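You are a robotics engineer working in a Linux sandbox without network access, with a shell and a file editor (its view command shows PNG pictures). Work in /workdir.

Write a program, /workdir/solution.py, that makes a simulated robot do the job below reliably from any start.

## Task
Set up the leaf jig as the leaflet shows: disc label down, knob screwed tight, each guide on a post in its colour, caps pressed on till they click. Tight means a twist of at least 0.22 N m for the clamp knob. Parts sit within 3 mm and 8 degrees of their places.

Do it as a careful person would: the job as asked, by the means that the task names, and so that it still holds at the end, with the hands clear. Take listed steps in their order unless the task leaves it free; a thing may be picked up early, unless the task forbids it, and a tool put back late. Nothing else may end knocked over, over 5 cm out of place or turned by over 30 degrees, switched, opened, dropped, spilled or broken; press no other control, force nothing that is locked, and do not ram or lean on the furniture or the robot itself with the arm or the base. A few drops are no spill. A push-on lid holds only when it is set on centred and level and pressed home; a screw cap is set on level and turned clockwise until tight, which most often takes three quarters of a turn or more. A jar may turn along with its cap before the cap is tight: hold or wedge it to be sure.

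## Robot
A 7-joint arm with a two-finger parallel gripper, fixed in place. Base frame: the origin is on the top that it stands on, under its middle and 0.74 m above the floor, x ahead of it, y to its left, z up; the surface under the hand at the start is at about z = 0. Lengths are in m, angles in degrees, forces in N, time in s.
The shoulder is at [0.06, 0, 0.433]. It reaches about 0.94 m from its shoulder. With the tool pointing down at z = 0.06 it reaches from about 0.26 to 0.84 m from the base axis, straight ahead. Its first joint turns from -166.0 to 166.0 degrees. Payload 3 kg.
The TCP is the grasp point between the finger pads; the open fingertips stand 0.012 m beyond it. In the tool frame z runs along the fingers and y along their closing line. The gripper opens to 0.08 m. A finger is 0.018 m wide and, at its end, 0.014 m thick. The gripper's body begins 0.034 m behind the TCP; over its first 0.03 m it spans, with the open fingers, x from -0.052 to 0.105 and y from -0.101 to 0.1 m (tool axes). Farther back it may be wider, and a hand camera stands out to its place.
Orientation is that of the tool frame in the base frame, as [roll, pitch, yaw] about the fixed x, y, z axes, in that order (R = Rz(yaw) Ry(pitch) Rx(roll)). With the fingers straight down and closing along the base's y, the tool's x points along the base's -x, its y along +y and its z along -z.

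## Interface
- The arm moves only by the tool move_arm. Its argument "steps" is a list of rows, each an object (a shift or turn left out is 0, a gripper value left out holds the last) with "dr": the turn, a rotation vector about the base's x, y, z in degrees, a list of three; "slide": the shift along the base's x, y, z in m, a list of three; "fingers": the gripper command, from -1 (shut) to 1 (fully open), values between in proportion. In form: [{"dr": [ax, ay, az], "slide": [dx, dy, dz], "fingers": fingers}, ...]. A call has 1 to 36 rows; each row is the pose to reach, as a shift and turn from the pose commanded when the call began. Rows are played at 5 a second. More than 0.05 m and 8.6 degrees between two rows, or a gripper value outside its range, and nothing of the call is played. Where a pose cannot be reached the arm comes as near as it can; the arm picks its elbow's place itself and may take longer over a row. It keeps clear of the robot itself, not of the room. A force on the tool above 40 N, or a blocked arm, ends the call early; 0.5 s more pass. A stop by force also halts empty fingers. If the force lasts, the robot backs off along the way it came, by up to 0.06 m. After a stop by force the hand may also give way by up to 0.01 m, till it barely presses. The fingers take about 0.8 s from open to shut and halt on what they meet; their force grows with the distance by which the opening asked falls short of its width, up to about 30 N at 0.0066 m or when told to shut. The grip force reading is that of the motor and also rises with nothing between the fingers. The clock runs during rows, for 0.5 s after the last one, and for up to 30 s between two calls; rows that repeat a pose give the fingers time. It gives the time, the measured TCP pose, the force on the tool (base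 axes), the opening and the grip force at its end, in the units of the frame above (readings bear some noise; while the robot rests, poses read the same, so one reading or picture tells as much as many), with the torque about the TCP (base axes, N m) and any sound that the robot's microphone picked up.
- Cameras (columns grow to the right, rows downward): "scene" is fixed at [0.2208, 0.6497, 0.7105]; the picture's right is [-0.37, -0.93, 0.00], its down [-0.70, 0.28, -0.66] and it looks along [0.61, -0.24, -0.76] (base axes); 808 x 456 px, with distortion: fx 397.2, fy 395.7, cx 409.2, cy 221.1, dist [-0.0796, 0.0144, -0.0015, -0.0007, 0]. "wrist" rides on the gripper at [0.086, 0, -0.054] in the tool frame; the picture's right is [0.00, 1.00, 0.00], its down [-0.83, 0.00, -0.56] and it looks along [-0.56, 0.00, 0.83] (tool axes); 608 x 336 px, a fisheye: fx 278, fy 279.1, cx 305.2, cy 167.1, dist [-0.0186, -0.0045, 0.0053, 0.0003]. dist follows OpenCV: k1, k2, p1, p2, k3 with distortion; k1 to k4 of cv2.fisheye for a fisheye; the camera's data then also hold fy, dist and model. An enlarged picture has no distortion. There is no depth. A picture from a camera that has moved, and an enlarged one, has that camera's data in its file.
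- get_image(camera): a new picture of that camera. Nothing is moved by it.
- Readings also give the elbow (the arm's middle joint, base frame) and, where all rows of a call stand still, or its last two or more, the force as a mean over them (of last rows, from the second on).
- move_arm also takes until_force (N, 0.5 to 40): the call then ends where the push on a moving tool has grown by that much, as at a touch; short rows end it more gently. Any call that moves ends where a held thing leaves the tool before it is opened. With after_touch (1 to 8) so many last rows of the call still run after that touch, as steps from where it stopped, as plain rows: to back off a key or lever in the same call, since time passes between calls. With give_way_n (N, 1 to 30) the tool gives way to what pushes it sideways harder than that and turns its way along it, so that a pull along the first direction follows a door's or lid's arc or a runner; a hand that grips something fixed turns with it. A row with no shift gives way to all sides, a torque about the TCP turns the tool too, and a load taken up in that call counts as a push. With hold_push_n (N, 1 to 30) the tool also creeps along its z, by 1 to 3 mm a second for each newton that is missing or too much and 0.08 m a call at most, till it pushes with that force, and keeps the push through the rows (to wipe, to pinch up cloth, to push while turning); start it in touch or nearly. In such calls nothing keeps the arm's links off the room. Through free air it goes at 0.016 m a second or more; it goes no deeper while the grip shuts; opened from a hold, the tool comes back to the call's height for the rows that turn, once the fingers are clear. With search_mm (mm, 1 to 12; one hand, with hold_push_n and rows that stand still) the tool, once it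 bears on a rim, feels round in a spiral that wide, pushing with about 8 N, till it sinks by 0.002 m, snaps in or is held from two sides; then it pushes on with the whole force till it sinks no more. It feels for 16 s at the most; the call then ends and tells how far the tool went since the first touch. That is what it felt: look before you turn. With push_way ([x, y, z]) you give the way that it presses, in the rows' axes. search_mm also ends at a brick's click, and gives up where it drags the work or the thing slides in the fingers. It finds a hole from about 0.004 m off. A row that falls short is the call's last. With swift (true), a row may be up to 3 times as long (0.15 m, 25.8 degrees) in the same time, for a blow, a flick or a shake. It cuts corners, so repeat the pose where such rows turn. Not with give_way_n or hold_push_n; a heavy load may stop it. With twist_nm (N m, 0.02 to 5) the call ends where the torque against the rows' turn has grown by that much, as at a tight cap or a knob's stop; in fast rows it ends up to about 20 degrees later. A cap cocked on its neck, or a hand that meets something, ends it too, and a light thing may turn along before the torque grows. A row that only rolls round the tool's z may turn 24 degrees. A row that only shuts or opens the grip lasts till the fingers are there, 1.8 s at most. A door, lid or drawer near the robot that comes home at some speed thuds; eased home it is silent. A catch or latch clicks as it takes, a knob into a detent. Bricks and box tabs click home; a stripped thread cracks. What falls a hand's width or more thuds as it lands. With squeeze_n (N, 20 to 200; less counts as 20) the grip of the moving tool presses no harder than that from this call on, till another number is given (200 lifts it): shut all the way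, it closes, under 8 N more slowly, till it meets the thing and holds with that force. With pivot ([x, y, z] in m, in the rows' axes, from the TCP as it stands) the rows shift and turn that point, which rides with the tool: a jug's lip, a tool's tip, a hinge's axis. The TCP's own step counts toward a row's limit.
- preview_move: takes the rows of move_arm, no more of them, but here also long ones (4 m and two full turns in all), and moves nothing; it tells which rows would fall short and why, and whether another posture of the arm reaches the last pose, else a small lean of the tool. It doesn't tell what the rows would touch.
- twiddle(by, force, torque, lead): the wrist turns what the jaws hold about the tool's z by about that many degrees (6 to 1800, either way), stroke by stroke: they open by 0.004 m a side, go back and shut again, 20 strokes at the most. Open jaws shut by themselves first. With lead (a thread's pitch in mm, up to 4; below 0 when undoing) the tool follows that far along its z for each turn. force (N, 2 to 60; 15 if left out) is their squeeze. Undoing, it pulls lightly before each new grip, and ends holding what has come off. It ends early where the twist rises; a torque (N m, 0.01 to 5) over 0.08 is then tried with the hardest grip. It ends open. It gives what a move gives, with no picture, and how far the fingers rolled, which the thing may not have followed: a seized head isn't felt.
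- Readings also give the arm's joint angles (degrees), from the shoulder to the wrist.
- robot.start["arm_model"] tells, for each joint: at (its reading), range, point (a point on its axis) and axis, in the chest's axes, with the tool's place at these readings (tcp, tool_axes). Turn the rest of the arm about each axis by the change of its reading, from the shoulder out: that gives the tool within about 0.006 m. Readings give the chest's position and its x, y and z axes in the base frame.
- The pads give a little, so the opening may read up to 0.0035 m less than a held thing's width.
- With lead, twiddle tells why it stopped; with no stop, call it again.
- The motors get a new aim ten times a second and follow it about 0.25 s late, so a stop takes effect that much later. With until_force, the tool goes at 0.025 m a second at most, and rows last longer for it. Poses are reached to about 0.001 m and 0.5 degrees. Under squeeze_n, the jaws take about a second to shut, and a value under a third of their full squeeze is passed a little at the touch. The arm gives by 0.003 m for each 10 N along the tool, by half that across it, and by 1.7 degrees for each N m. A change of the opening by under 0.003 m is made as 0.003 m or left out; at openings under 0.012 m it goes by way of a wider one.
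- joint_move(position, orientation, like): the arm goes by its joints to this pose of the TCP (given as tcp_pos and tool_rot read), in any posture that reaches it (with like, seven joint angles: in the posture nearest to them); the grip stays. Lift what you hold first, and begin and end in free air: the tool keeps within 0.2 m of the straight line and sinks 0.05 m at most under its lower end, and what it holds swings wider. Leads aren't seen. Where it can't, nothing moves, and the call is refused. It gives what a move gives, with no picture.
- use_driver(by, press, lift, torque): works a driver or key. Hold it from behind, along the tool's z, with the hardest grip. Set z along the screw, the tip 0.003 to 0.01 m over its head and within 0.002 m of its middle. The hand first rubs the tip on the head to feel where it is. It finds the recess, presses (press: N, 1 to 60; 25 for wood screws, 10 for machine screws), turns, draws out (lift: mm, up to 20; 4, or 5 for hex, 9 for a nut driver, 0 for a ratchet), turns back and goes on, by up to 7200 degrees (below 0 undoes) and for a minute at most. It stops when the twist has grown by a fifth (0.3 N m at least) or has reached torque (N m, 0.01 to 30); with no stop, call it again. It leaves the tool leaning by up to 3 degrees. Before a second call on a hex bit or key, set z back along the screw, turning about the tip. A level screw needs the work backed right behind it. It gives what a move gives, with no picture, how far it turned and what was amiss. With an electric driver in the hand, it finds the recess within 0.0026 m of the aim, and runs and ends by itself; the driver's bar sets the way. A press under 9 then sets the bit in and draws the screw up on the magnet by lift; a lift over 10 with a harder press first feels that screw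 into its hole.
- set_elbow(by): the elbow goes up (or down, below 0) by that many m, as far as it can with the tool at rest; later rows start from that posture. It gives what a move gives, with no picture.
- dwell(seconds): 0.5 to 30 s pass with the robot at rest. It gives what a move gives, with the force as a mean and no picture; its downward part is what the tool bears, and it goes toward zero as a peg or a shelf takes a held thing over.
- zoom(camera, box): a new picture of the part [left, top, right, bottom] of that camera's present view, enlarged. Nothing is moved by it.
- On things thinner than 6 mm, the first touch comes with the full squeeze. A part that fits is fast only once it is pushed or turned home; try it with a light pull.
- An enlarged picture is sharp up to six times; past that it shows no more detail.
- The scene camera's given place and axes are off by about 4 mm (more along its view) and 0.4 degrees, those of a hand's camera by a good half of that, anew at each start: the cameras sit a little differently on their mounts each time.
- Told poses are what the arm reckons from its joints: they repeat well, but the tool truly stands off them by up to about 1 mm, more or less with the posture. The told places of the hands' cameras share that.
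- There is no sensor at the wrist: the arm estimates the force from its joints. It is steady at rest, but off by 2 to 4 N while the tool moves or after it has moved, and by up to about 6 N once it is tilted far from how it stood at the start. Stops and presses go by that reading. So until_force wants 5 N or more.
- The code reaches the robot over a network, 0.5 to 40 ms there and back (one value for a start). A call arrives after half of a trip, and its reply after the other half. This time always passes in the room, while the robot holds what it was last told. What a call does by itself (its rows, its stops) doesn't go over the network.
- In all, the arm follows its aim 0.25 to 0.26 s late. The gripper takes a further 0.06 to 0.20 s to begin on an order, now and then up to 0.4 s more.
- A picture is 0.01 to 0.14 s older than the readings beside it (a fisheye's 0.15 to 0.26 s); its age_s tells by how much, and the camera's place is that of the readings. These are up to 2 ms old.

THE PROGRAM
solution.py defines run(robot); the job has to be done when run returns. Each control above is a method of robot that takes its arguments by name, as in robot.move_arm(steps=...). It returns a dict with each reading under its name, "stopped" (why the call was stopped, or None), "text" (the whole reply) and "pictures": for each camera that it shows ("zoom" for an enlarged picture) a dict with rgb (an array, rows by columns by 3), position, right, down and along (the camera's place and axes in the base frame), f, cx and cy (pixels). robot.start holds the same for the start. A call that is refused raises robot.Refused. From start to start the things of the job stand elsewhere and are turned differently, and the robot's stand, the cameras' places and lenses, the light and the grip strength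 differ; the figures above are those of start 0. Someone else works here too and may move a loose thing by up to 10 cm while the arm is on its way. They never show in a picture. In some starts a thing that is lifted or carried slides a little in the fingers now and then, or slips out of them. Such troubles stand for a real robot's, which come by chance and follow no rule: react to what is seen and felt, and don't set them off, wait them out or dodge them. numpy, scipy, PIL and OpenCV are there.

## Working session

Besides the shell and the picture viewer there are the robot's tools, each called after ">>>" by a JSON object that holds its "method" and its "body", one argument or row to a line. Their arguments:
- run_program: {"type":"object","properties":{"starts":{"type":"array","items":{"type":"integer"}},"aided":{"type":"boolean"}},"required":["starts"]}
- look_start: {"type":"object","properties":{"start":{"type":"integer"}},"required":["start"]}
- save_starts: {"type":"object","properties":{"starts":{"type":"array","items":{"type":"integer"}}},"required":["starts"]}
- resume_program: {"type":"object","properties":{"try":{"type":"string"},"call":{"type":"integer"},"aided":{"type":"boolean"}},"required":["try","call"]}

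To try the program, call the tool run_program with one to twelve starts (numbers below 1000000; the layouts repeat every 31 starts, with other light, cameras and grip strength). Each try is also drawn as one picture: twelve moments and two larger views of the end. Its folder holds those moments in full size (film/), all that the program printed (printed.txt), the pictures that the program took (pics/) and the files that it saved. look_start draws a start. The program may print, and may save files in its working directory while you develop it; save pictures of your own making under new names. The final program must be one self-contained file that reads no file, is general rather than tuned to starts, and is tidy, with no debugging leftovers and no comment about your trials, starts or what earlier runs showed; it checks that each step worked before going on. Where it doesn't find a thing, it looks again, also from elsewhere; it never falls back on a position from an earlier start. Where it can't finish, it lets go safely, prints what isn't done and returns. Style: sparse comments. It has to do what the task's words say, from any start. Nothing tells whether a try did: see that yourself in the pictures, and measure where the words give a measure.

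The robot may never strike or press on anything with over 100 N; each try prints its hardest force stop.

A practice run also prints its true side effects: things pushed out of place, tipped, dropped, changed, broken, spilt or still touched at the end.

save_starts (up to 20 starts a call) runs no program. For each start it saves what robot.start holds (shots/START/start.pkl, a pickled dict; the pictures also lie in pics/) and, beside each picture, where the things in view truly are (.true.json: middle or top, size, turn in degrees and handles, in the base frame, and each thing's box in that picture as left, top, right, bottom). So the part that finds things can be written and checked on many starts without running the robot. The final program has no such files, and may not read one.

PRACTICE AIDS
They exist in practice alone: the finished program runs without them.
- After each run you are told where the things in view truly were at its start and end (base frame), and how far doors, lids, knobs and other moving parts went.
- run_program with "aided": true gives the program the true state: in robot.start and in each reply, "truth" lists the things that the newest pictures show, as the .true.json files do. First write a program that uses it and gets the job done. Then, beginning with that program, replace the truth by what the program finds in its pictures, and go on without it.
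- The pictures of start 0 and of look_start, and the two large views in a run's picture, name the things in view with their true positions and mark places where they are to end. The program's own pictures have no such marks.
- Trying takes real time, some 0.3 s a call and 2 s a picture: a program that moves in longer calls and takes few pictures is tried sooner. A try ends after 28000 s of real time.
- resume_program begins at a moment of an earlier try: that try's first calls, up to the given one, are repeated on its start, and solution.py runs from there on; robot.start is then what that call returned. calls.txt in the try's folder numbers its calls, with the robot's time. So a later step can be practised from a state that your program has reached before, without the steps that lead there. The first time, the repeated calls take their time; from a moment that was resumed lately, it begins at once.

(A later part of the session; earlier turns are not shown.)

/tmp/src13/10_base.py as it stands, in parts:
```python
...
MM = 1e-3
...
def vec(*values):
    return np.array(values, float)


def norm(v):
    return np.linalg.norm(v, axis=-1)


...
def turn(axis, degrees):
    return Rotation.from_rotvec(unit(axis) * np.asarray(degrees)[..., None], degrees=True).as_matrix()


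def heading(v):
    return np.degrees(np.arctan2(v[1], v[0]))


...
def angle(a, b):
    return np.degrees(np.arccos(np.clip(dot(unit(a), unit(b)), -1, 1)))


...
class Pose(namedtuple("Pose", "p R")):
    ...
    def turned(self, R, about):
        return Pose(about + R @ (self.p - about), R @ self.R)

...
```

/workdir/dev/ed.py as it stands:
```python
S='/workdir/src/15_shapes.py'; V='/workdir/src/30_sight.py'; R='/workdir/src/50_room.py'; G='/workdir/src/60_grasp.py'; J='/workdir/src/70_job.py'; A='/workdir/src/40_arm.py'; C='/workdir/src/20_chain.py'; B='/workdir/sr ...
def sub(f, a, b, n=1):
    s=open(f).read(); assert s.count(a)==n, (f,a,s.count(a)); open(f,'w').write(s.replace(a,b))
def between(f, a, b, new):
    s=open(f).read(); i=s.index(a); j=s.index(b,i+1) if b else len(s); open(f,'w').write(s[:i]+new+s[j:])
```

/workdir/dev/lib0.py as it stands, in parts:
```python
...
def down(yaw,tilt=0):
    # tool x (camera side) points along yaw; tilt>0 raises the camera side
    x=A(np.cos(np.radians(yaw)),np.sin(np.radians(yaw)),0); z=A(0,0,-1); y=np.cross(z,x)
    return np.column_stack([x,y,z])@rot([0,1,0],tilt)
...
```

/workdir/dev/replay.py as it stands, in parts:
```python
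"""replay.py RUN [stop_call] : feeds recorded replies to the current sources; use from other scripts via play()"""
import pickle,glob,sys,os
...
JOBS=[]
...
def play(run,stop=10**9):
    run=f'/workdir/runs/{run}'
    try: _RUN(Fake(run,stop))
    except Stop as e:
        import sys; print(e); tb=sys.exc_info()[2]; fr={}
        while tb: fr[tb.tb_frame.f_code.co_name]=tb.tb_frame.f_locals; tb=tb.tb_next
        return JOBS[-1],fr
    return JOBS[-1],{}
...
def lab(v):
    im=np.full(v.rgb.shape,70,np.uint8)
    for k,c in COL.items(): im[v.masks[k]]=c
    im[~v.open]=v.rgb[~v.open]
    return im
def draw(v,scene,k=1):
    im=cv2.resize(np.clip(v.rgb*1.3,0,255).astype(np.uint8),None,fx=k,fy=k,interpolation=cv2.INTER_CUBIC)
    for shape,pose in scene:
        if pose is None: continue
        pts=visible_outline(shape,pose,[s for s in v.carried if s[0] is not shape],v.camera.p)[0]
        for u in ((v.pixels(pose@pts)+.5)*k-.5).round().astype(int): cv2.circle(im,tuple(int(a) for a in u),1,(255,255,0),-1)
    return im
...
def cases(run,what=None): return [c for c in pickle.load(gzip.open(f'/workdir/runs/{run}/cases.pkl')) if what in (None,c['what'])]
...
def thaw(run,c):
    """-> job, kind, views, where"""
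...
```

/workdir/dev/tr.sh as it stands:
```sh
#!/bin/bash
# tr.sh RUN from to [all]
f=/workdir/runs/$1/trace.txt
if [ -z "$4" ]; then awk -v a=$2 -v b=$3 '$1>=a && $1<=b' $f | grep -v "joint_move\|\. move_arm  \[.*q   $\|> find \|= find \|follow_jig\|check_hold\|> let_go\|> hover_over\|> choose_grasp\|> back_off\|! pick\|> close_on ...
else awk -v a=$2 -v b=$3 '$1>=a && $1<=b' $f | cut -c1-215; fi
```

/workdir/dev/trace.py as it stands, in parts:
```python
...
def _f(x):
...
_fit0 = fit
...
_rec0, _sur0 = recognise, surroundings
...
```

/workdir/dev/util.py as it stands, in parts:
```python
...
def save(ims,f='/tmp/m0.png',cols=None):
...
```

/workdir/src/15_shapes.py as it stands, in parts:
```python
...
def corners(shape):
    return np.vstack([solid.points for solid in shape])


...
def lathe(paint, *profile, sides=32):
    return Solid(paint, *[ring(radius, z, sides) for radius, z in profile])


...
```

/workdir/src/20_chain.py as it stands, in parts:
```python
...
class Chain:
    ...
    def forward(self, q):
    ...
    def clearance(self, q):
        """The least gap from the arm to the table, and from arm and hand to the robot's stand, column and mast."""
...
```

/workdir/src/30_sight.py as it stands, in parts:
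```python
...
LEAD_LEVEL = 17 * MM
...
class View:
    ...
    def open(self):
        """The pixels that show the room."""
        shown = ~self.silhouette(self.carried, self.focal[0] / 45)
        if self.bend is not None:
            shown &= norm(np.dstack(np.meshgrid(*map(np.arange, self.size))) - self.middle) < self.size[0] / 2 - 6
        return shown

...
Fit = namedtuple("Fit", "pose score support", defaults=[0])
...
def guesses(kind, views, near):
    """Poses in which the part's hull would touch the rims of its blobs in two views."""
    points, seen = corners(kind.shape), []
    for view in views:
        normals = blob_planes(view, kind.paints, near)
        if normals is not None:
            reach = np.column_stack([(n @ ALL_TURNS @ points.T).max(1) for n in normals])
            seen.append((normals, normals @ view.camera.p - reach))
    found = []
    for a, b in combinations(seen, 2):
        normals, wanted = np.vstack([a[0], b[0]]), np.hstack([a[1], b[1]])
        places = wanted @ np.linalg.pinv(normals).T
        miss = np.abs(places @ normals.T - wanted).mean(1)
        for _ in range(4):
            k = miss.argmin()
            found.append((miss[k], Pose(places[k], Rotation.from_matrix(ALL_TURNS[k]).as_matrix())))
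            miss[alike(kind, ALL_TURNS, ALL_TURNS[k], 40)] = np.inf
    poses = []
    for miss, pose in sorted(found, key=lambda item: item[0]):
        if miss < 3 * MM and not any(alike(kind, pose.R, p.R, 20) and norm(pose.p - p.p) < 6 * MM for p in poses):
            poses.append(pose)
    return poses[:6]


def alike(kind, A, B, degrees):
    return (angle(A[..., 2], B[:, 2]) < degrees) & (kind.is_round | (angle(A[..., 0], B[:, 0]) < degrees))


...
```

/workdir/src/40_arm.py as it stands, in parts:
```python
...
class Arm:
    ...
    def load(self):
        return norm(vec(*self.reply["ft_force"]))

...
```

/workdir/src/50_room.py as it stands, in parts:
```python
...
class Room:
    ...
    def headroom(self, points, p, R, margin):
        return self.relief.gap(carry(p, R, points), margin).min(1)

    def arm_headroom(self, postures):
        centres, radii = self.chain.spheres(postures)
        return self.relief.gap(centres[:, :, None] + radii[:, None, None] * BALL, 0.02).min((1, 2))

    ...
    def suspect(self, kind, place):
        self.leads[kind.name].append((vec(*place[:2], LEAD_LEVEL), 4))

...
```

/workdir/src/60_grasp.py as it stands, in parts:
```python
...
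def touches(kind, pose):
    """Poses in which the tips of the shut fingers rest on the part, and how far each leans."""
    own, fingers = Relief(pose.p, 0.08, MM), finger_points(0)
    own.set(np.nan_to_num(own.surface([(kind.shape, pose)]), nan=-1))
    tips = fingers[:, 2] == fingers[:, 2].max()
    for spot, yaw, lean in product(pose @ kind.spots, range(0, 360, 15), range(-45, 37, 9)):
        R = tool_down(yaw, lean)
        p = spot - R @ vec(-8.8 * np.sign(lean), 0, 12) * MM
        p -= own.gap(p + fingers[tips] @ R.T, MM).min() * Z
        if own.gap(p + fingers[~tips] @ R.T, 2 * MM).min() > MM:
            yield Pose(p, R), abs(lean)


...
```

View /tmp/m0.png

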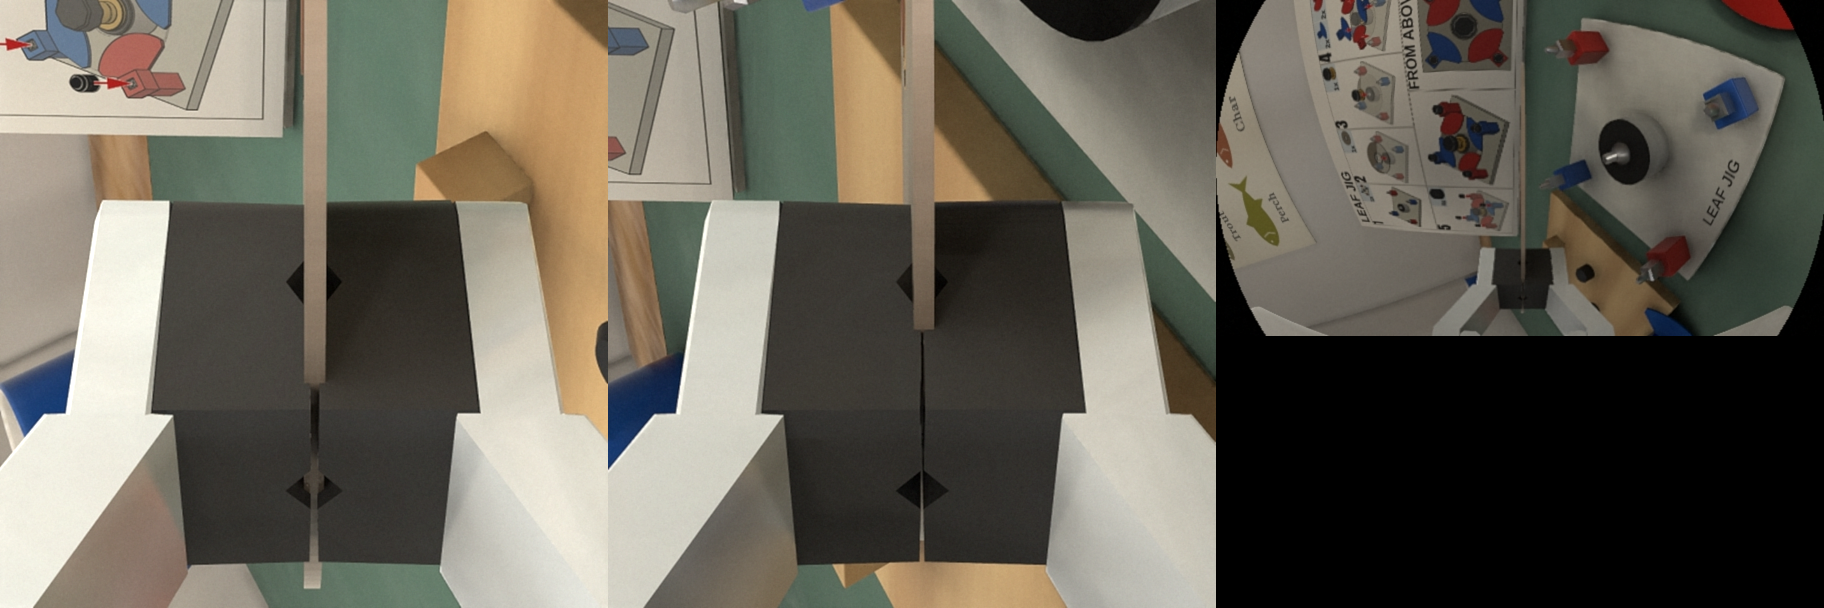

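```bash
cd /workdir/dev && python3 - <<'E'
OWN='018_start2'
exec(open('replay.py').read())
try: play('018_start2')
except Exception as e: print(repr(e))
job=JOBS[-1]; room=job.room; arm=job.arm; ch=job.chain
q=arm.joints[None]; p,R=ch.forward(q)[:2]
print(_f(arm.pose),arm.joints,ch.clearance(q),room.arm_headroom(q),room.headroom(arm.outline,p,R,0.02))
E
./tr.sh 018_start2 249 252 all | head; grep -n -B6 -A6 "40 N\|above 40\|force on the tool" ../runs/018_start6/trace.txt | grep -v "changed by as much" | grep "force on the tool" | cut -c1-220
```

```text
ine 1668, in mount_part
  File "<string>", line 1793, in w
  File "<string>", line 1461, in pick
  File "<string>", line 1793, in w
  File "<string>", line 1418, in find
  File "<string>", line 1793, in w
  File "<string>", line 1382, in get_bearings
  File "<string>", line 1793, in w
  File "<string>", line 1069, in survey
  File "<string>", line 408, in balance
    return _nx.concatenate(arrs, 0, dtype=dtype, casting=casting)
           ~~~~~~~~~~~~~~~^^^^^^^^^^^^^^^^^^^^^^^^^^^^^^^^^^^^^^^
ValueError: need at least one array to concatenate

calls 251 wall 40 cpu 41
ValueError('need at least one array to concatenate')
<[422.  139.8 340. ] tilt 152.9@-74 x@105.1> [ 143.    41.7 -110.2  151.6   15.3   51.5   89.7] [-0.] [0.4] [0.3]
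 249   . move_arm {'until_force': 15} [422.  139.   42.3] F [ 1.2 -1.  -0.3] w 0.0 26.6 q   
 250   . move_arm  [421.4 139.6  71.6] F [ 1.6 -1.  -0.8] w 0.0 26.5 q   
 250 > pick knob
 250  > find knob
 250   > get_bearings
 250    > survey
 251     . move_arm  [422.  139.8 340. ] F [ 1.  -2.1 -1. ] w 0.0 27.0 q   
 251    ! survey ValueError('need at least one array to concatenate')
 251   ! get_bearings ValueError('need at least one array to concatenate')
 251  ! find ValueError('need at least one array to concatenate')
236: 236  . move_arm {'until_force': 7} [210.8 523.4  52.6] F [ 0.1 -0.4  0.5] w 0.0215 41.1 q  stopped in row 8: the force on the tool passed its limit at 40 N (the readings are from after the stop); the c 
```

```bash
cd /workdir/dev && ./tr.sh 018_start6 225 246 all | cut -c1-190 | grep -v "  fit"; ./tr.sh 018_start0 560 1032 | grep "recognise\|truth\|= plan \|!\|set_down\|> lower\|best_lead" | cut -c1-200 | head -70
```

```text
 225   . move_arm {'until_force': 7} [210.8 728.   27.6] F [-0.5  0.4 -1.3] w 0.0355 0.0 q   
 226   . move_arm  [210.7 728.   27.7] F [-1.1  0.1 -1.8] w 0.0215 41.1 q   
 227  . move_arm  [211.  728.1  72.1] F [-0.2 -1.7 -2. ] w 0.0215 41.2 q   
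 229  > check_hold V
 229  = check_hold 0.0006 0.0s
 229    held <[-0.3  0.5 14.2] tilt 179.9@-111 x@-89.3>
 229 > lower [red guide on red post 1,red guide on red post 2]
 229  > hover_over [red guide on red post 1,red guide on red post 2]
 230   . move_arm  [210.8 727.9 120.6] F [-1.  -0.9 -2.1] w 0.0215 41.0 q   
 231   . joint_move  [210.7 524.  120.1] F [ 1.3  0.9 -0.1] w 0.0215 41.0 q [ 74  33   0 126   0  22  29]  
 232   . move_arm  [210.8 523.4  98.5] F [-1.1 -0.6 -2.1] w 0.0215 41.0 q   
 234   > check_hold V
 234   = check_hold 0.0002 0.0s
 234     held <[-0.   0.5 14.1] tilt 179.6@-153 x@-89.3>
 234   = follow_jig 0.0009 0.1s
 234  = hover_over [red guide on red post 1,<[210.6 523.5  52. ] tilt 179.6@17 x@-135.5>] 0.2s
 235  . move_arm  [210.7 523.3  77.1] F [-1.   0.1 -2.2] w 0.0215 41.6 q   
 236  . move_arm {'until_force': 7} [210.8 523.4  52.6] F [ 0.1 -0.4  0.5] w 0.0215 41.1 q  stopped in row 8: the force on the tool passed its limit at 40 N (the readings are from after the 
 236  > let_go
 237   . move_arm  [210.8 523.2  52.6] F [ 0.9  0.5 -0.3] w 0.0355 0.0 q   
 238  . move_arm  [210.6 523.7 102.4] F [-0.4  1.1 -0.5] w 0.0355 0.0 q   
 238 > finish
 238  > height_over red guide on red post 1
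 239   . joint_move  [172.1 482.1 190. ] F [ 1.7 -0.3  0.7] w 0.0355 0.0 q [ 76  17   1 138  -1  25  32]  
 242   . joint_move  [216.4 514.3 189.8] F [ 0.1 -0.9 -0.6] w 0.0355 0.0 q [ 70  22   3 130  -2  29 -46]  
 243   . joint_move  [264.9 541.5 189.4] F [-0.7 -2.6 -0.1] w 0.0355 0.0 q [  70   27    0  121    0   32 -127]  
 245   = follow_jig 0.0005 0.1s
 245  = height_over -0.0004 0.6s
 245 > pick blue guide
 245  > find blue guide
 245   = best_lead [241.1 205.8  17. ] 0.0s
 245   > examine blue guide [241.1 205.8  17. ]
 246    . joint_move  [285.9 388.1 173.3] F [ 1.7 -0.2 -3.3] w 0.0355 0.1 q [ 59  19   2 135  -3  43 -64]  
 563   = recognise Fit(<[545.6 -38.3   4.5] tilt 55.3@128 x@28.6> s=0.59 sup=43) 1.2s
 563     truth black post cap [ 1.  -0.6 -0.3] 88
 563   = best_lead [ 196.1 -116.8   17. ] 0.0s
 581   = recognise Fit(None s=0.00 sup=0) 0.3s
 581   = best_lead [590.3 192.9  17. ] 0.0s
 598   = recognise Fit(None s=0.00 sup=0) 0.3s
 598   = best_lead [505.   94.5  17. ] 0.0s
 617   = recognise Fit(None s=0.00 sup=0) 0.2s
 617   = best_lead [499.9 188.6  17. ] 0.0s
 633   = recognise Fit(None s=0.00 sup=0) 0.2s
 633   = best_lead [ 402.4 -132.8   17. ] 0.0s
 653   = recognise Fit(<[ 405.5 -136.2    5.8] tilt 62.0@131 x@76.8> s=0.47 sup=-83) 1.2s
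 653     truth black post cap [-0.7  1.6  0.2] 90
 653   = best_lead [562.6 217.5  17. ] 0.0s
 669   = recognise Fit(None s=0.00 sup=0) 0.2s
 669   = best_lead [587.5 159.   17. ] 0.0s
 686   = recognise Fit(<[596.  144.7  64.4] tilt 179.5@-73 x@46.8> s=0.96 sup=260) 0.8s
 686     truth black post cap [ 0.  -0.4 -0.9] 0
 686   = best_lead [474.8  42.4  17. ] 0.0s
 705   = recognise Fit(None s=0.00 sup=0) 0.2s
 705   = best_lead [432.6  87.6  17. ] 0.0s
 723   = recognise Fit(None s=0.00 sup=0) 0.2s
 723   = best_lead [540.5 -35.3  17. ] 0.0s
 742   = recognise Fit(<[546.3 -39.1   5.4] tilt 65.4@130 x@2.1> s=0.60 sup=29) 1.1s
 742     truth black post cap [ 1.1 -1.1 -0.6] 88
 742   = best_lead [577.6 131.3  17. ] 0.0s
 760   = recognise Fit(<[596.1 144.5  51.6] tilt 0.2@-102 x@135.7> s=0.91 sup=236) 0.8s
 760     truth black post cap [ 0.  -0.5  0.8] 0
 760   = best_lead [708.  183.5  17. ] 0.0s
 777   = recognise Fit(None s=0.00 sup=0) 0.2s
 777   = best_lead [612.1 173.8  17. ] 0.0s
 795   = recognise Fit(None s=0.00 sup=0) 0.3s
 795   = best_lead [451.5  67.   17. ] 0.0s
 813   = recognise Fit(None s=0.00 sup=0) 0.2s
 853  ! find Trouble('no cap was found')
 854   = best_lead [ 400.3 -130.6   17. ] 0.0s
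 871   = recognise Fit(<[ 397.7 -127.5    8.8] tilt 89.7@-48 x@43.0> s=0.82 sup=331) 1.1s
 871     truth black post cap [ 0.6  0.1 -0.1] 90
 871  = plan [Grasp(<[ 402.6 -132.9   15.9] tilt 180.0@-138 x@-47.6> open 32 inhand <[-7.2 -0.   7. ] tilt 90.3@0 x@-90.0> cost 10.16),[ -21.   32.   -0.  154.    0.   -6. -154.]] 1.0s
 886 > set_down
 896   = best_lead [440. 325.  17.] 0.0s
 913   = recognise Fit(<[443.2 329.4   0.9] tilt 0.5@-151 x@-54.6> s=1.00 sup=474) 1.1s
 913     truth black post cap [0.2 0.4 1.1] 0
 913  = plan [Grasp(<[443.1 329.4  15.1] tilt 179.5@29 x@35.4> open 32 inhand <[-0.   0.  14.2] tilt 180.0@88 x@90.0> cost 0.00),[  41.   39.   -0.  130.   -0.   10. -175.]] 1.9s
 925 > lower [cap on red post 1,cap on red post 2]
 942   = best_lead [543.6 -34.8  17. ] 0.0s
 959   = recognise Fit(<[546.  -39.    8.7] tilt 88.8@129 x@-139.1> s=0.81 sup=219) 1.2s
 959     truth black post cap [ 0.5 -0.4 -0.1] 88
 959  = plan [Grasp(<[539.5 -30.9  16.5] tilt 157.5@-51 x@128.7> open 32 inhand <[-6.6  0.  11.1] tilt 113.7@0 x@-90.0> cost 8.66),[ 34.  46. -27. 140.  10. -12.  57.]] 1.0s
 975 > set_down
 985   = best_lead [440. 325.  17.] 0.0s
1002   = recognise Fit(<[436.8 320.7   0.9] tilt 0.4@35 x@-11.7> s=1.00 sup=468) 1.1s
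1002     truth black post cap [-0.2  0.8  1.1] 0
1002  = plan [Grasp(<[436.9 320.8  15.2] tilt 179.6@-145 x@8.3> open 32 inhand <[ 0.   0.  14.2] tilt 180.0@-169 x@20.0> cost 0.00),[  40.   38.    0.  132.    0.   11. -148.]] 2.2s
1014 > lower [cap on red post 2]
```

```bash
cd /workdir/dev && cat > t12.py <<'E'
exec(open('replay.py').read())
ims=[]
for a in sys.argv[1:]:
    rn,n=a.split(':')
    c=[c for c in cases(rn,'recognise') if c['n']>=int(n)][0]
    job,kind,views,lead=thaw(rn,c); _S['job']=job
    gs=guesses(kind, views, lead)
    fits=[_fit0(kind.shape, pose, views, [10] * 3 + [25] * 3, (6, 4, 2.5, 1.5, 1, 0.7), job.room.fixed) for pose in gs]
    print(a,' | '.join(f't{angle(g.R[:,2],Z):.0f}@{heading(g.R[:,2]):.0f}>t{angle(f.pose.R[:,2],Z):.0f}@{heading(f.pose.R[:,2]):.0f} {f.score:.2f} {f.support:.0f}' for g,f in zip(gs,fits)))
    best=max(fits,key=lambda f:f.support,default=Fit(None,0))
    for v in views:
        ims.append(cv2.resize(draw(v,[(kind.shape,best.pose)])[150:-150,150:-150],(280,280)))
    for v in views: ims.append(cv2.resize(lab(v)[150:-150,150:-150],(280,280)))
save(ims,cols=6)
E
python3 t12.py 018_start0:563 018_start0:653 018_start0:742; grep "recognise\|truth" ../runs/018_start12/trace.txt | head -24 | cut -c1-140
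```

```text
018_start0:563 t64@130>t55@128 0.59 43 | t114@-52>t117@-53 0.50 -70 | t61@-142>t72@-145 0.52 -59 | t19@19>t20@-45 0.60 29 | t104@-130>t106@-142 0.39 -198 | t68@41>t76@39 0.34 -217
018_start0:653 t65@124>t62@131 0.47 -83 | t36@-38>t26@-44 0.45 -98 | t106@-133>t105@-137 0.47 -134 | t153@155>t144@156 0.36 -236 | t126@125>t138@137 0.32 -299 | t56@-55>t28@-45 0.45 -106
018_start0:742 t112@-49>t112@-52 0.51 -66 | t74@128>t65@130 0.60 29 | t67@45>t68@40 0.50 -81 | t85@-45>t76@-49 0.51 -49 | t117@-135>t112@-139 0.41 -190 | t81@-143>t76@-142 0.52 -92
 127   = recognise Fit(<[330.9 -74.9  16.6] tilt 89.7@-136 x@-46.1> s=0.60 sup=74) 1.4s
 127     truth clamp knob [-0.   0.7 -0.3] 90
 144   = recognise Fit(<[331.  -74.9  16.6] tilt 89.2@-136 x@-45.7> s=0.57 sup=48) 1.4s
 144     truth clamp knob [ 0.1  0.6 -0.1] 90
 196   = recognise Fit(<[330.6 -74.9  16.1] tilt 90.0@-136 x@133.8> s=0.72 sup=279) 1.4s
 196     truth clamp knob [-0.3  0.7 -0.9] 90
 239   = recognise Fit(<[ 512.1 -194.1   17. ] tilt 91.3@90 x@-178.6> s=0.73 sup=263) 1.2s
 239     truth clamp knob [ 0.1 -0.6 -0.4] 90
 278   = recognise Fit(<[447.8 327.9   1.8] tilt 1.6@32 x@116.7> s=0.76 sup=187) 1.2s
 278     truth clamp knob [0.2 0.1 1.3] 0
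 338   = recognise Fit(<[402.   97.4  12.1] tilt 0.3@153 x@-44.8> s=0.99 sup=449) 1.0s
 338     truth red arc guide [ 0.4  0.1 -0.4] 0
 386   = recognise Fit(<[334.   29.4  12.5] tilt 0.3@116 x@-44.8> s=0.95 sup=398) 1.1s
 386     truth blue arc guide [ 0.1 -0.5 -0. ] 0
 431   = recognise Fit(<[730.4 456.5  12.2] tilt 0.6@4 x@-151.8> s=1.00 sup=438) 1.1s
 431     truth red arc guide [ 0.5 -0.1 -0.3] 0
 473   = recognise Fit(<[438.1 324.2  -0.3] tilt 0.5@-156 x@30.2> s=0.94 sup=360) 1.1s
 473     truth red arc guide [-0.3  0.4 -0.7] 0
 517   = recognise Fit(<[577.3 323.5  10. ] tilt 22.1@136 x@26.8> s=0.94 sup=393) 1.0s
 517     truth blue arc guide [ 0.6 -0.3  0.1] 22
 566   = recognise Fit(<[440.  -22.9  12.3] tilt 0.0@-96 x@-142.4> s=1.00 sup=483) 1.0s
 566     truth black post cap [0.  0.1 0.5] 0
 611   = recognise Fit(<[719.4 296.   12.6] tilt 0.4@113 x@84.6> s=0.99 sup=458) 1.1s
 611     truth black post cap [0.4 0.  0.8] 0
```

View /tmp/m0.png

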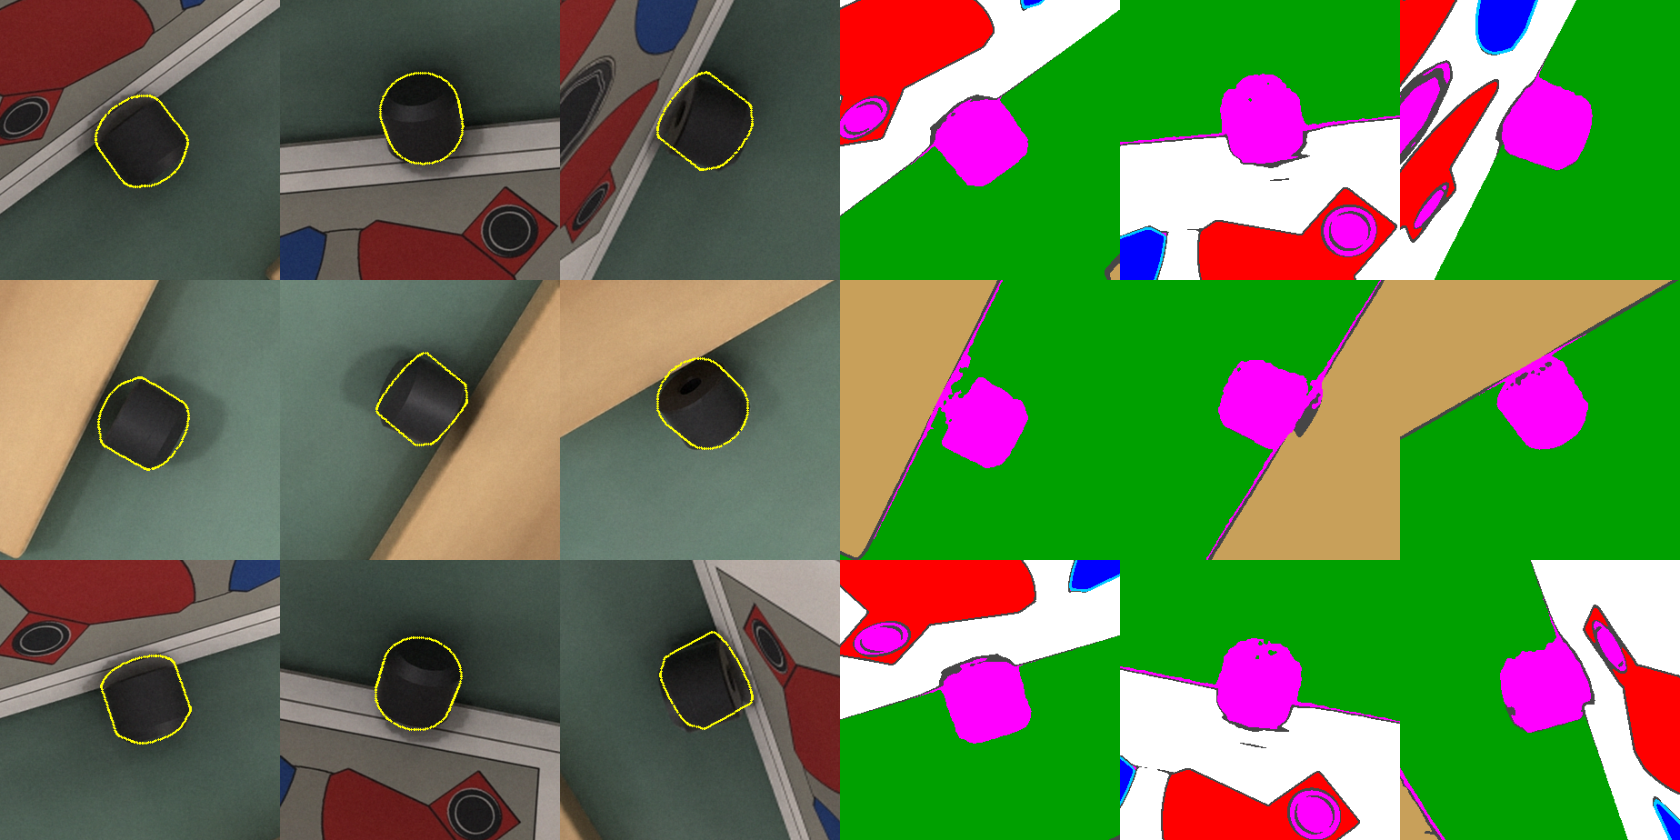

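```bash
cd /workdir && python3 - <<'E'
exec(open('/workdir/dev/ed.py').read())
between(V,'    poses = []\n    for miss, pose in sorted(found','def alike(','''    rough = [pose for miss, pose in sorted(found, key=lambda item: item[0]) if miss < 3 * MM]
    poses = []
    for pose in [settled(kind, pose) for pose in rough] + rough[:8]:
        if not any(alike(kind, pose.R, p.R, 15) and norm(pose.p - p.p) < 6 * MM for p in poses):
            poses.append(pose)
    return poses


def settled(kind, pose):
    """The nearest pose that is upright, on its side or upside down."""
    tilt = angle(pose.R[:, 2], Z)
    return pose.turned(turn(np.cross(Z, pose.R[:, 2]), 90 * round(tilt / 90) - tilt), pose @ corners(kind.shape).mean(0))


''')
sub(R,'''        self.leads[kind.name].append((vec(*place[:2], LEAD_LEVEL), 4))''','''        self.leads[kind.name].append((vec(*place[:2], LEAD_LEVEL), 4.0))''')
sub(G,'vec(-8.8 * np.sign(lean), 0, 12)','vec(8.8 * np.sign(lean), 0, 12)')
E
cd dev; cat > t13.py <<'E'
exec(open('replay.py').read())
import time
out=[]
for rn in sys.argv[2:]:
    for c in cases(rn,'recognise'):
        if not c['views']: continue
        job,kind,views,lead=thaw(rn,c); _S['job']=job; t=time.time()
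        r=_rec0.__wrapped__(kind,views,lead,job.room.fixed)
        if r.pose is None: continue
        cc=r.pose@((corners(kind.shape).max(0)+corners(kind.shape).min(0))/2)
        ts=[t for t in c['truth'] if kind.name.split()[0] in t['name'] and kind.name.split()[-1] in t['name'] and 'board' not in t['name']]
        tt=min(ts,key=lambda t:norm(vec(*t['centre'])-cc),default=None)
        e=(norm(vec(*tt['centre'])-cc)/MM,angle(r.pose.R[:,2],Z)-tt['tilt'],tt['tilt']) if tt else (999,0,0)
        out.append((rn,c['n'],kind.name,r.score,r.support,*e,time.time()-t))
pickle.dump(out,open(sys.argv[1],'wb'))
E
(python3 t13.py /tmp/r1.pkl $(cd ../runs; ls -d 017_*) &
python3 t13.py /tmp/r2.pkl $(cd ../runs; ls -d 018_*); wait) 2>&1 | tail -5
cat > t14.py <<'E'
import pickle,numpy as np
o=pickle.load(open('/tmp/r1.pkl','rb'))+pickle.load(open('/tmp/r2.pkl','rb'))
good=[x for x in o if x[5]<2.5 and abs(x[6])<7]; bad=[x for x in o if x not in good]
print(len(o),len(good),np.mean([x[-1] for x in o]))
f=lambda x:f'{x[0]}:{x[1]} {x[2]} s{x[3]:.2f} sup{x[4]:.0f} e{x[5]:.1f} dt{x[6]:.0f} t{x[7]}'
print('low good'); [print('  ',f(x)) for x in sorted(good,key=lambda x:x[3])[:10]]
print('bad'); [print('  ',f(x)) for x in sorted(bad,key=lambda x:-x[3])[:24]]
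E
python3 t14.py
```

```text
281 270 2.0254346357121586
low good
   018_start12:144 knob s0.58 sup49 e0.6 dt-1 t90
   018_start12:127 knob s0.61 sup85 e0.7 dt-0 t90
   017_start17:131 knob s0.63 sup104 e1.0 dt1 t90
   017_start19:161 knob s0.64 sup85 e2.1 dt1 t0
   017_start13:137 knob s0.66 sup175 e1.6 dt1 t90
   018_start4:169 knob s0.66 sup92 e0.8 dt1 t0
   018_start24:465 cap s0.66 sup111 e1.0 dt3 t0
   018_start10:208 knob s0.69 sup142 e1.5 dt2 t0
   018_start0:473 cap s0.69 sup177 e1.4 dt2 t0
   018_start4:129 knob s0.69 sup230 e1.2 dt0 t90
bad
   018_start0:686 cap s0.96 sup264 e1.0 dt179 t0
   017_start20:562 cap s0.95 sup505 e9.3 dt29 t151
   018_start25:454 cap s0.94 sup489 e5.7 dt24 t156
   018_start0:760 cap s0.91 sup226 e1.3 dt180 t0
   018_start2:208 knob s0.88 sup388 e7.8 dt2 t178
   018_start2:241 knob s0.87 sup364 e4.3 dt-1 t180
   017_start20:523 cap s0.68 sup80 e2.0 dt-16 t90
   017_start13:622 cap s0.67 sup76 e1.1 dt8 t0
   018_start0:456 cap s0.67 sup80 e1.4 dt-12 t90
   018_start1:457 cap s0.65 sup132 e0.7 dt9 t0
   017_start20:471 cap s0.59 sup43 e0.8 dt9 t0
```

```bash
cd /workdir/dev && python3 t12.py 018_start12:144 017_start19:161 017_start20:562 018_start25:454 | cut -c1-330; ./tr.sh 017_start20 470 600 | grep "recognise\|truth\|= plan \|!\|set_down\|> lower\|held" | cut -c1-200
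```

```text
018_start12:144 t90@48>t94@46 0.17 -661 | t90@-133>t89@-136 0.58 49 | t180@157>t159@158 0.19 -513 | t0@14>t16@-48 0.15 -554 | t0@0>t16@-50 0.15 -555 | t180@132>t159@156 0.16 -553 | t153@155>t155@156 0.19 -513 | t30@-26>t22@-48 0.16 -547 | t33@-47>t28@-66 0.19 -504 | t148@133>t155@138 0.22 -452
017_start19:161 t180@129>t161@-112 0.18 -555 | t0@-55>t1@-54 0.64 85 | t180@99>t168@108 0.20 -453 | t0@50>t2@-55 0.64 70 | t90@-57>t85@-56 0.11 -709 | t90@126>t79@131 0.16 -674 | t90@136>t86@136 0.17 -663 | t90@-77>t102@-78 0.13 -732 | t180@-108>t162@-118 0.15 -551 | t0@-113>t2@-55 0.64 75 | t18@-50>t2@-55 0.63 79 | t69@-57>t46@
017_start20:562 t0@-101>t0@166 1.00 466 | t180@63>t180@-13 0.95 505 | t90@135>t104@137 0.38 -236 | t90@-42>t78@-40 0.51 -68 | t90@151>t104@137 0.41 -197 | t90@-120>t77@-120 0.51 -62 | t90@32>t92@36 0.46 -120 | t164@-140>t180@-39 0.95 500 | t18@32>t0@-169 1.00 464
018_start25:454 t0@-101>t0@-12 0.96 447 | t180@63>t180@-39 0.94 489 | t90@-41>t101@-38 0.32 -234 | t90@-145>t80@-149 0.49 -100
 471   = recognise Fit(<[341.  682.6   0.6] tilt 6.6@-98 x@-129.3> s=0.65 sup=82) 1.2s
 471     truth black post cap [-0.2 -0.2  0.8] 0
 471  = plan [Grasp(<[341.2 684.4  15.2] tilt 173.4@82 x@-97.6> open 32 inhand <[ 3.5 -0.  14.2] tilt 180.0@67 x@-90.0> cost 2.02),[ 67.  64.   1.  76.   2.  33. -17.]] 1.7s
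 483    held <[ 3.4 -0.1 15.2] tilt 175.1@-179 x@-89.9>
 483 > lower [cap on blue post 1,cap on red post 2]
 489     held <[ 3.2 -0.1 15.4] tilt 175.0@179 x@-90.1>
 492  . move_arm {'hold_push_n': 25, 'search_mm': 3} [319.9 317.1  66.4] F [-1.7 -0.2  0. ] w 0.017 30.4 q  stopped in row 3: it sank and bears again, or is held from two sides; the commanded pose is 
 523   = recognise Fit(<[340.   40.9   6.9] tilt 74.4@86 x@-111.6> s=0.68 sup=92) 1.3s
 523     truth black post cap [ 0.6  1.9 -0.1] 90
 523  = plan [Grasp(<[340.3  43.9  17.2] tilt 165.0@-94 x@85.6> open 32 inhand <[-0.2  0.  10.7] tilt 120.6@0 x@-90.0> cost 7.06),[ 45.  34. -14. 162.  35.  -8.  92.]] 1.3s
 535    held <[ 2.9 -0.1  7.3] tilt 113.4@0 x@-89.6>
 535 > set_down
 562   = recognise Fit(<[ 69.6 498.   14.9] tilt 179.7@-9 x@5.6> s=0.95 sup=507) 1.3s
 562     truth black post cap [ 4.7  6.  -5.4] 151
 562  = plan [Grasp(<[ 70.1 499.   16.5] tilt 150.0@-114 x@65.4> open 32 inhand <[-0.1 -0.   1.9] tilt 30.1@0 x@63.5> cost 11.49),[  83.   45.    3.  110.    9.   54. -167.]] 1.9s
 574    held <[-1.7  0.   3.7] tilt 32.7@-1 x@62.8>
 574 > set_down
```

View /tmp/m0.png

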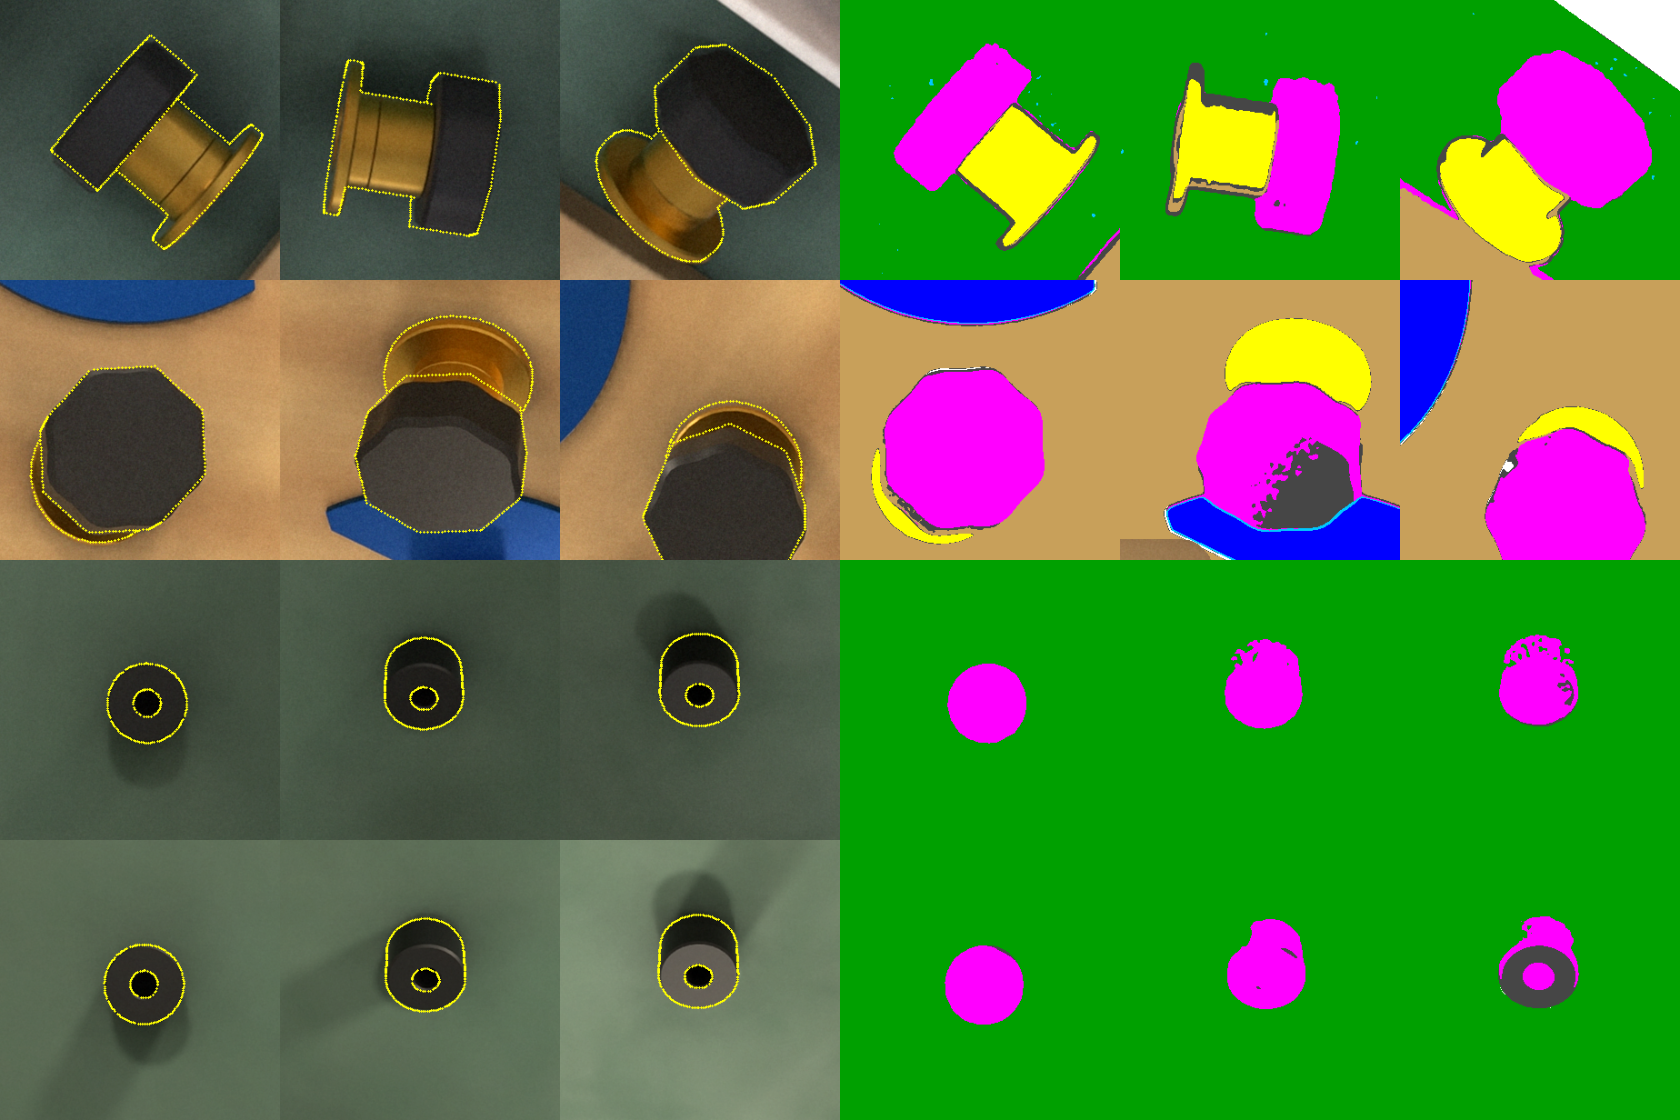

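```bash
cd /workdir/dev && cat > t15.py <<'E'
exec(open('replay.py').read())
data=[]
for rn in ['018_start12','017_start19','017_start17','018_start4','017_start13','018_start2']:
    for c in [c for c in cases(rn,'plan') if c['kind']=='knob'][:2]:
        job,kind,views,pose=thaw(rn,c); data.append((views,pose))
def shape(R=17.95,ch=1.2,z0=19.6,z1=33,fl=17,ft=3,nk=10.5,fc=0.0):
    return [lathe("brass",(fl-fc,0),(fl,fc+.01),(fl,ft-fc-.01),(fl-fc,ft)),lathe("brass",(nk,ft),(nk,z0)),lathe("black",(R-ch,z0),(R,z0+ch+.01),(R,z1-ch-.01),(R-ch,z1),sides=8)]
def ev(**k):
    s=shape(**k); r=[_fit0(s,p,v,[3]*3+[8]*3,(2,1,0.7)) for v,p in data]; return np.mean([x.score for x in r]),min(x.score for x in r)
k=dict(R=17.95,ch=1.2,z0=19.6,z1=33,fl=17,ft=3,nk=10.5,fc=0.0); best=ev(**k); print(ev(ch=0),best)
for it in range(2):
  for name in k:
    for d in (0.35,-0.35):
        while k[name]+d>=0:
            kk={**k,name:k[name]+d}; e=ev(**kk)
            if e[0]>best[0]+0.002: k,best=kk,e
            else: break
  print(k,best)
E
python3 t15.py
```

```text
(np.float64(0.7325012655234135), np.float64(0.6348237067454892)) (np.float64(0.8291358486915543), np.float64(0.6986734909015899))
{'R': 17.95, 'ch': 1.2, 'z0': 19.6, 'z1': 33, 'fl': 16.65, 'ft': 3, 'nk': 10.5, 'fc': 0.0} (np.float64(0.8603294659956348), np.float64(0.7220129989781731))
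{'R': 17.95, 'ch': 1.2, 'z0': 19.6, 'z1': 33, 'fl': 16.65, 'ft': 3, 'nk': 10.5, 'fc': 0.0} (np.float64(0.8603294659956348), np.float64(0.7220129989781731))
```

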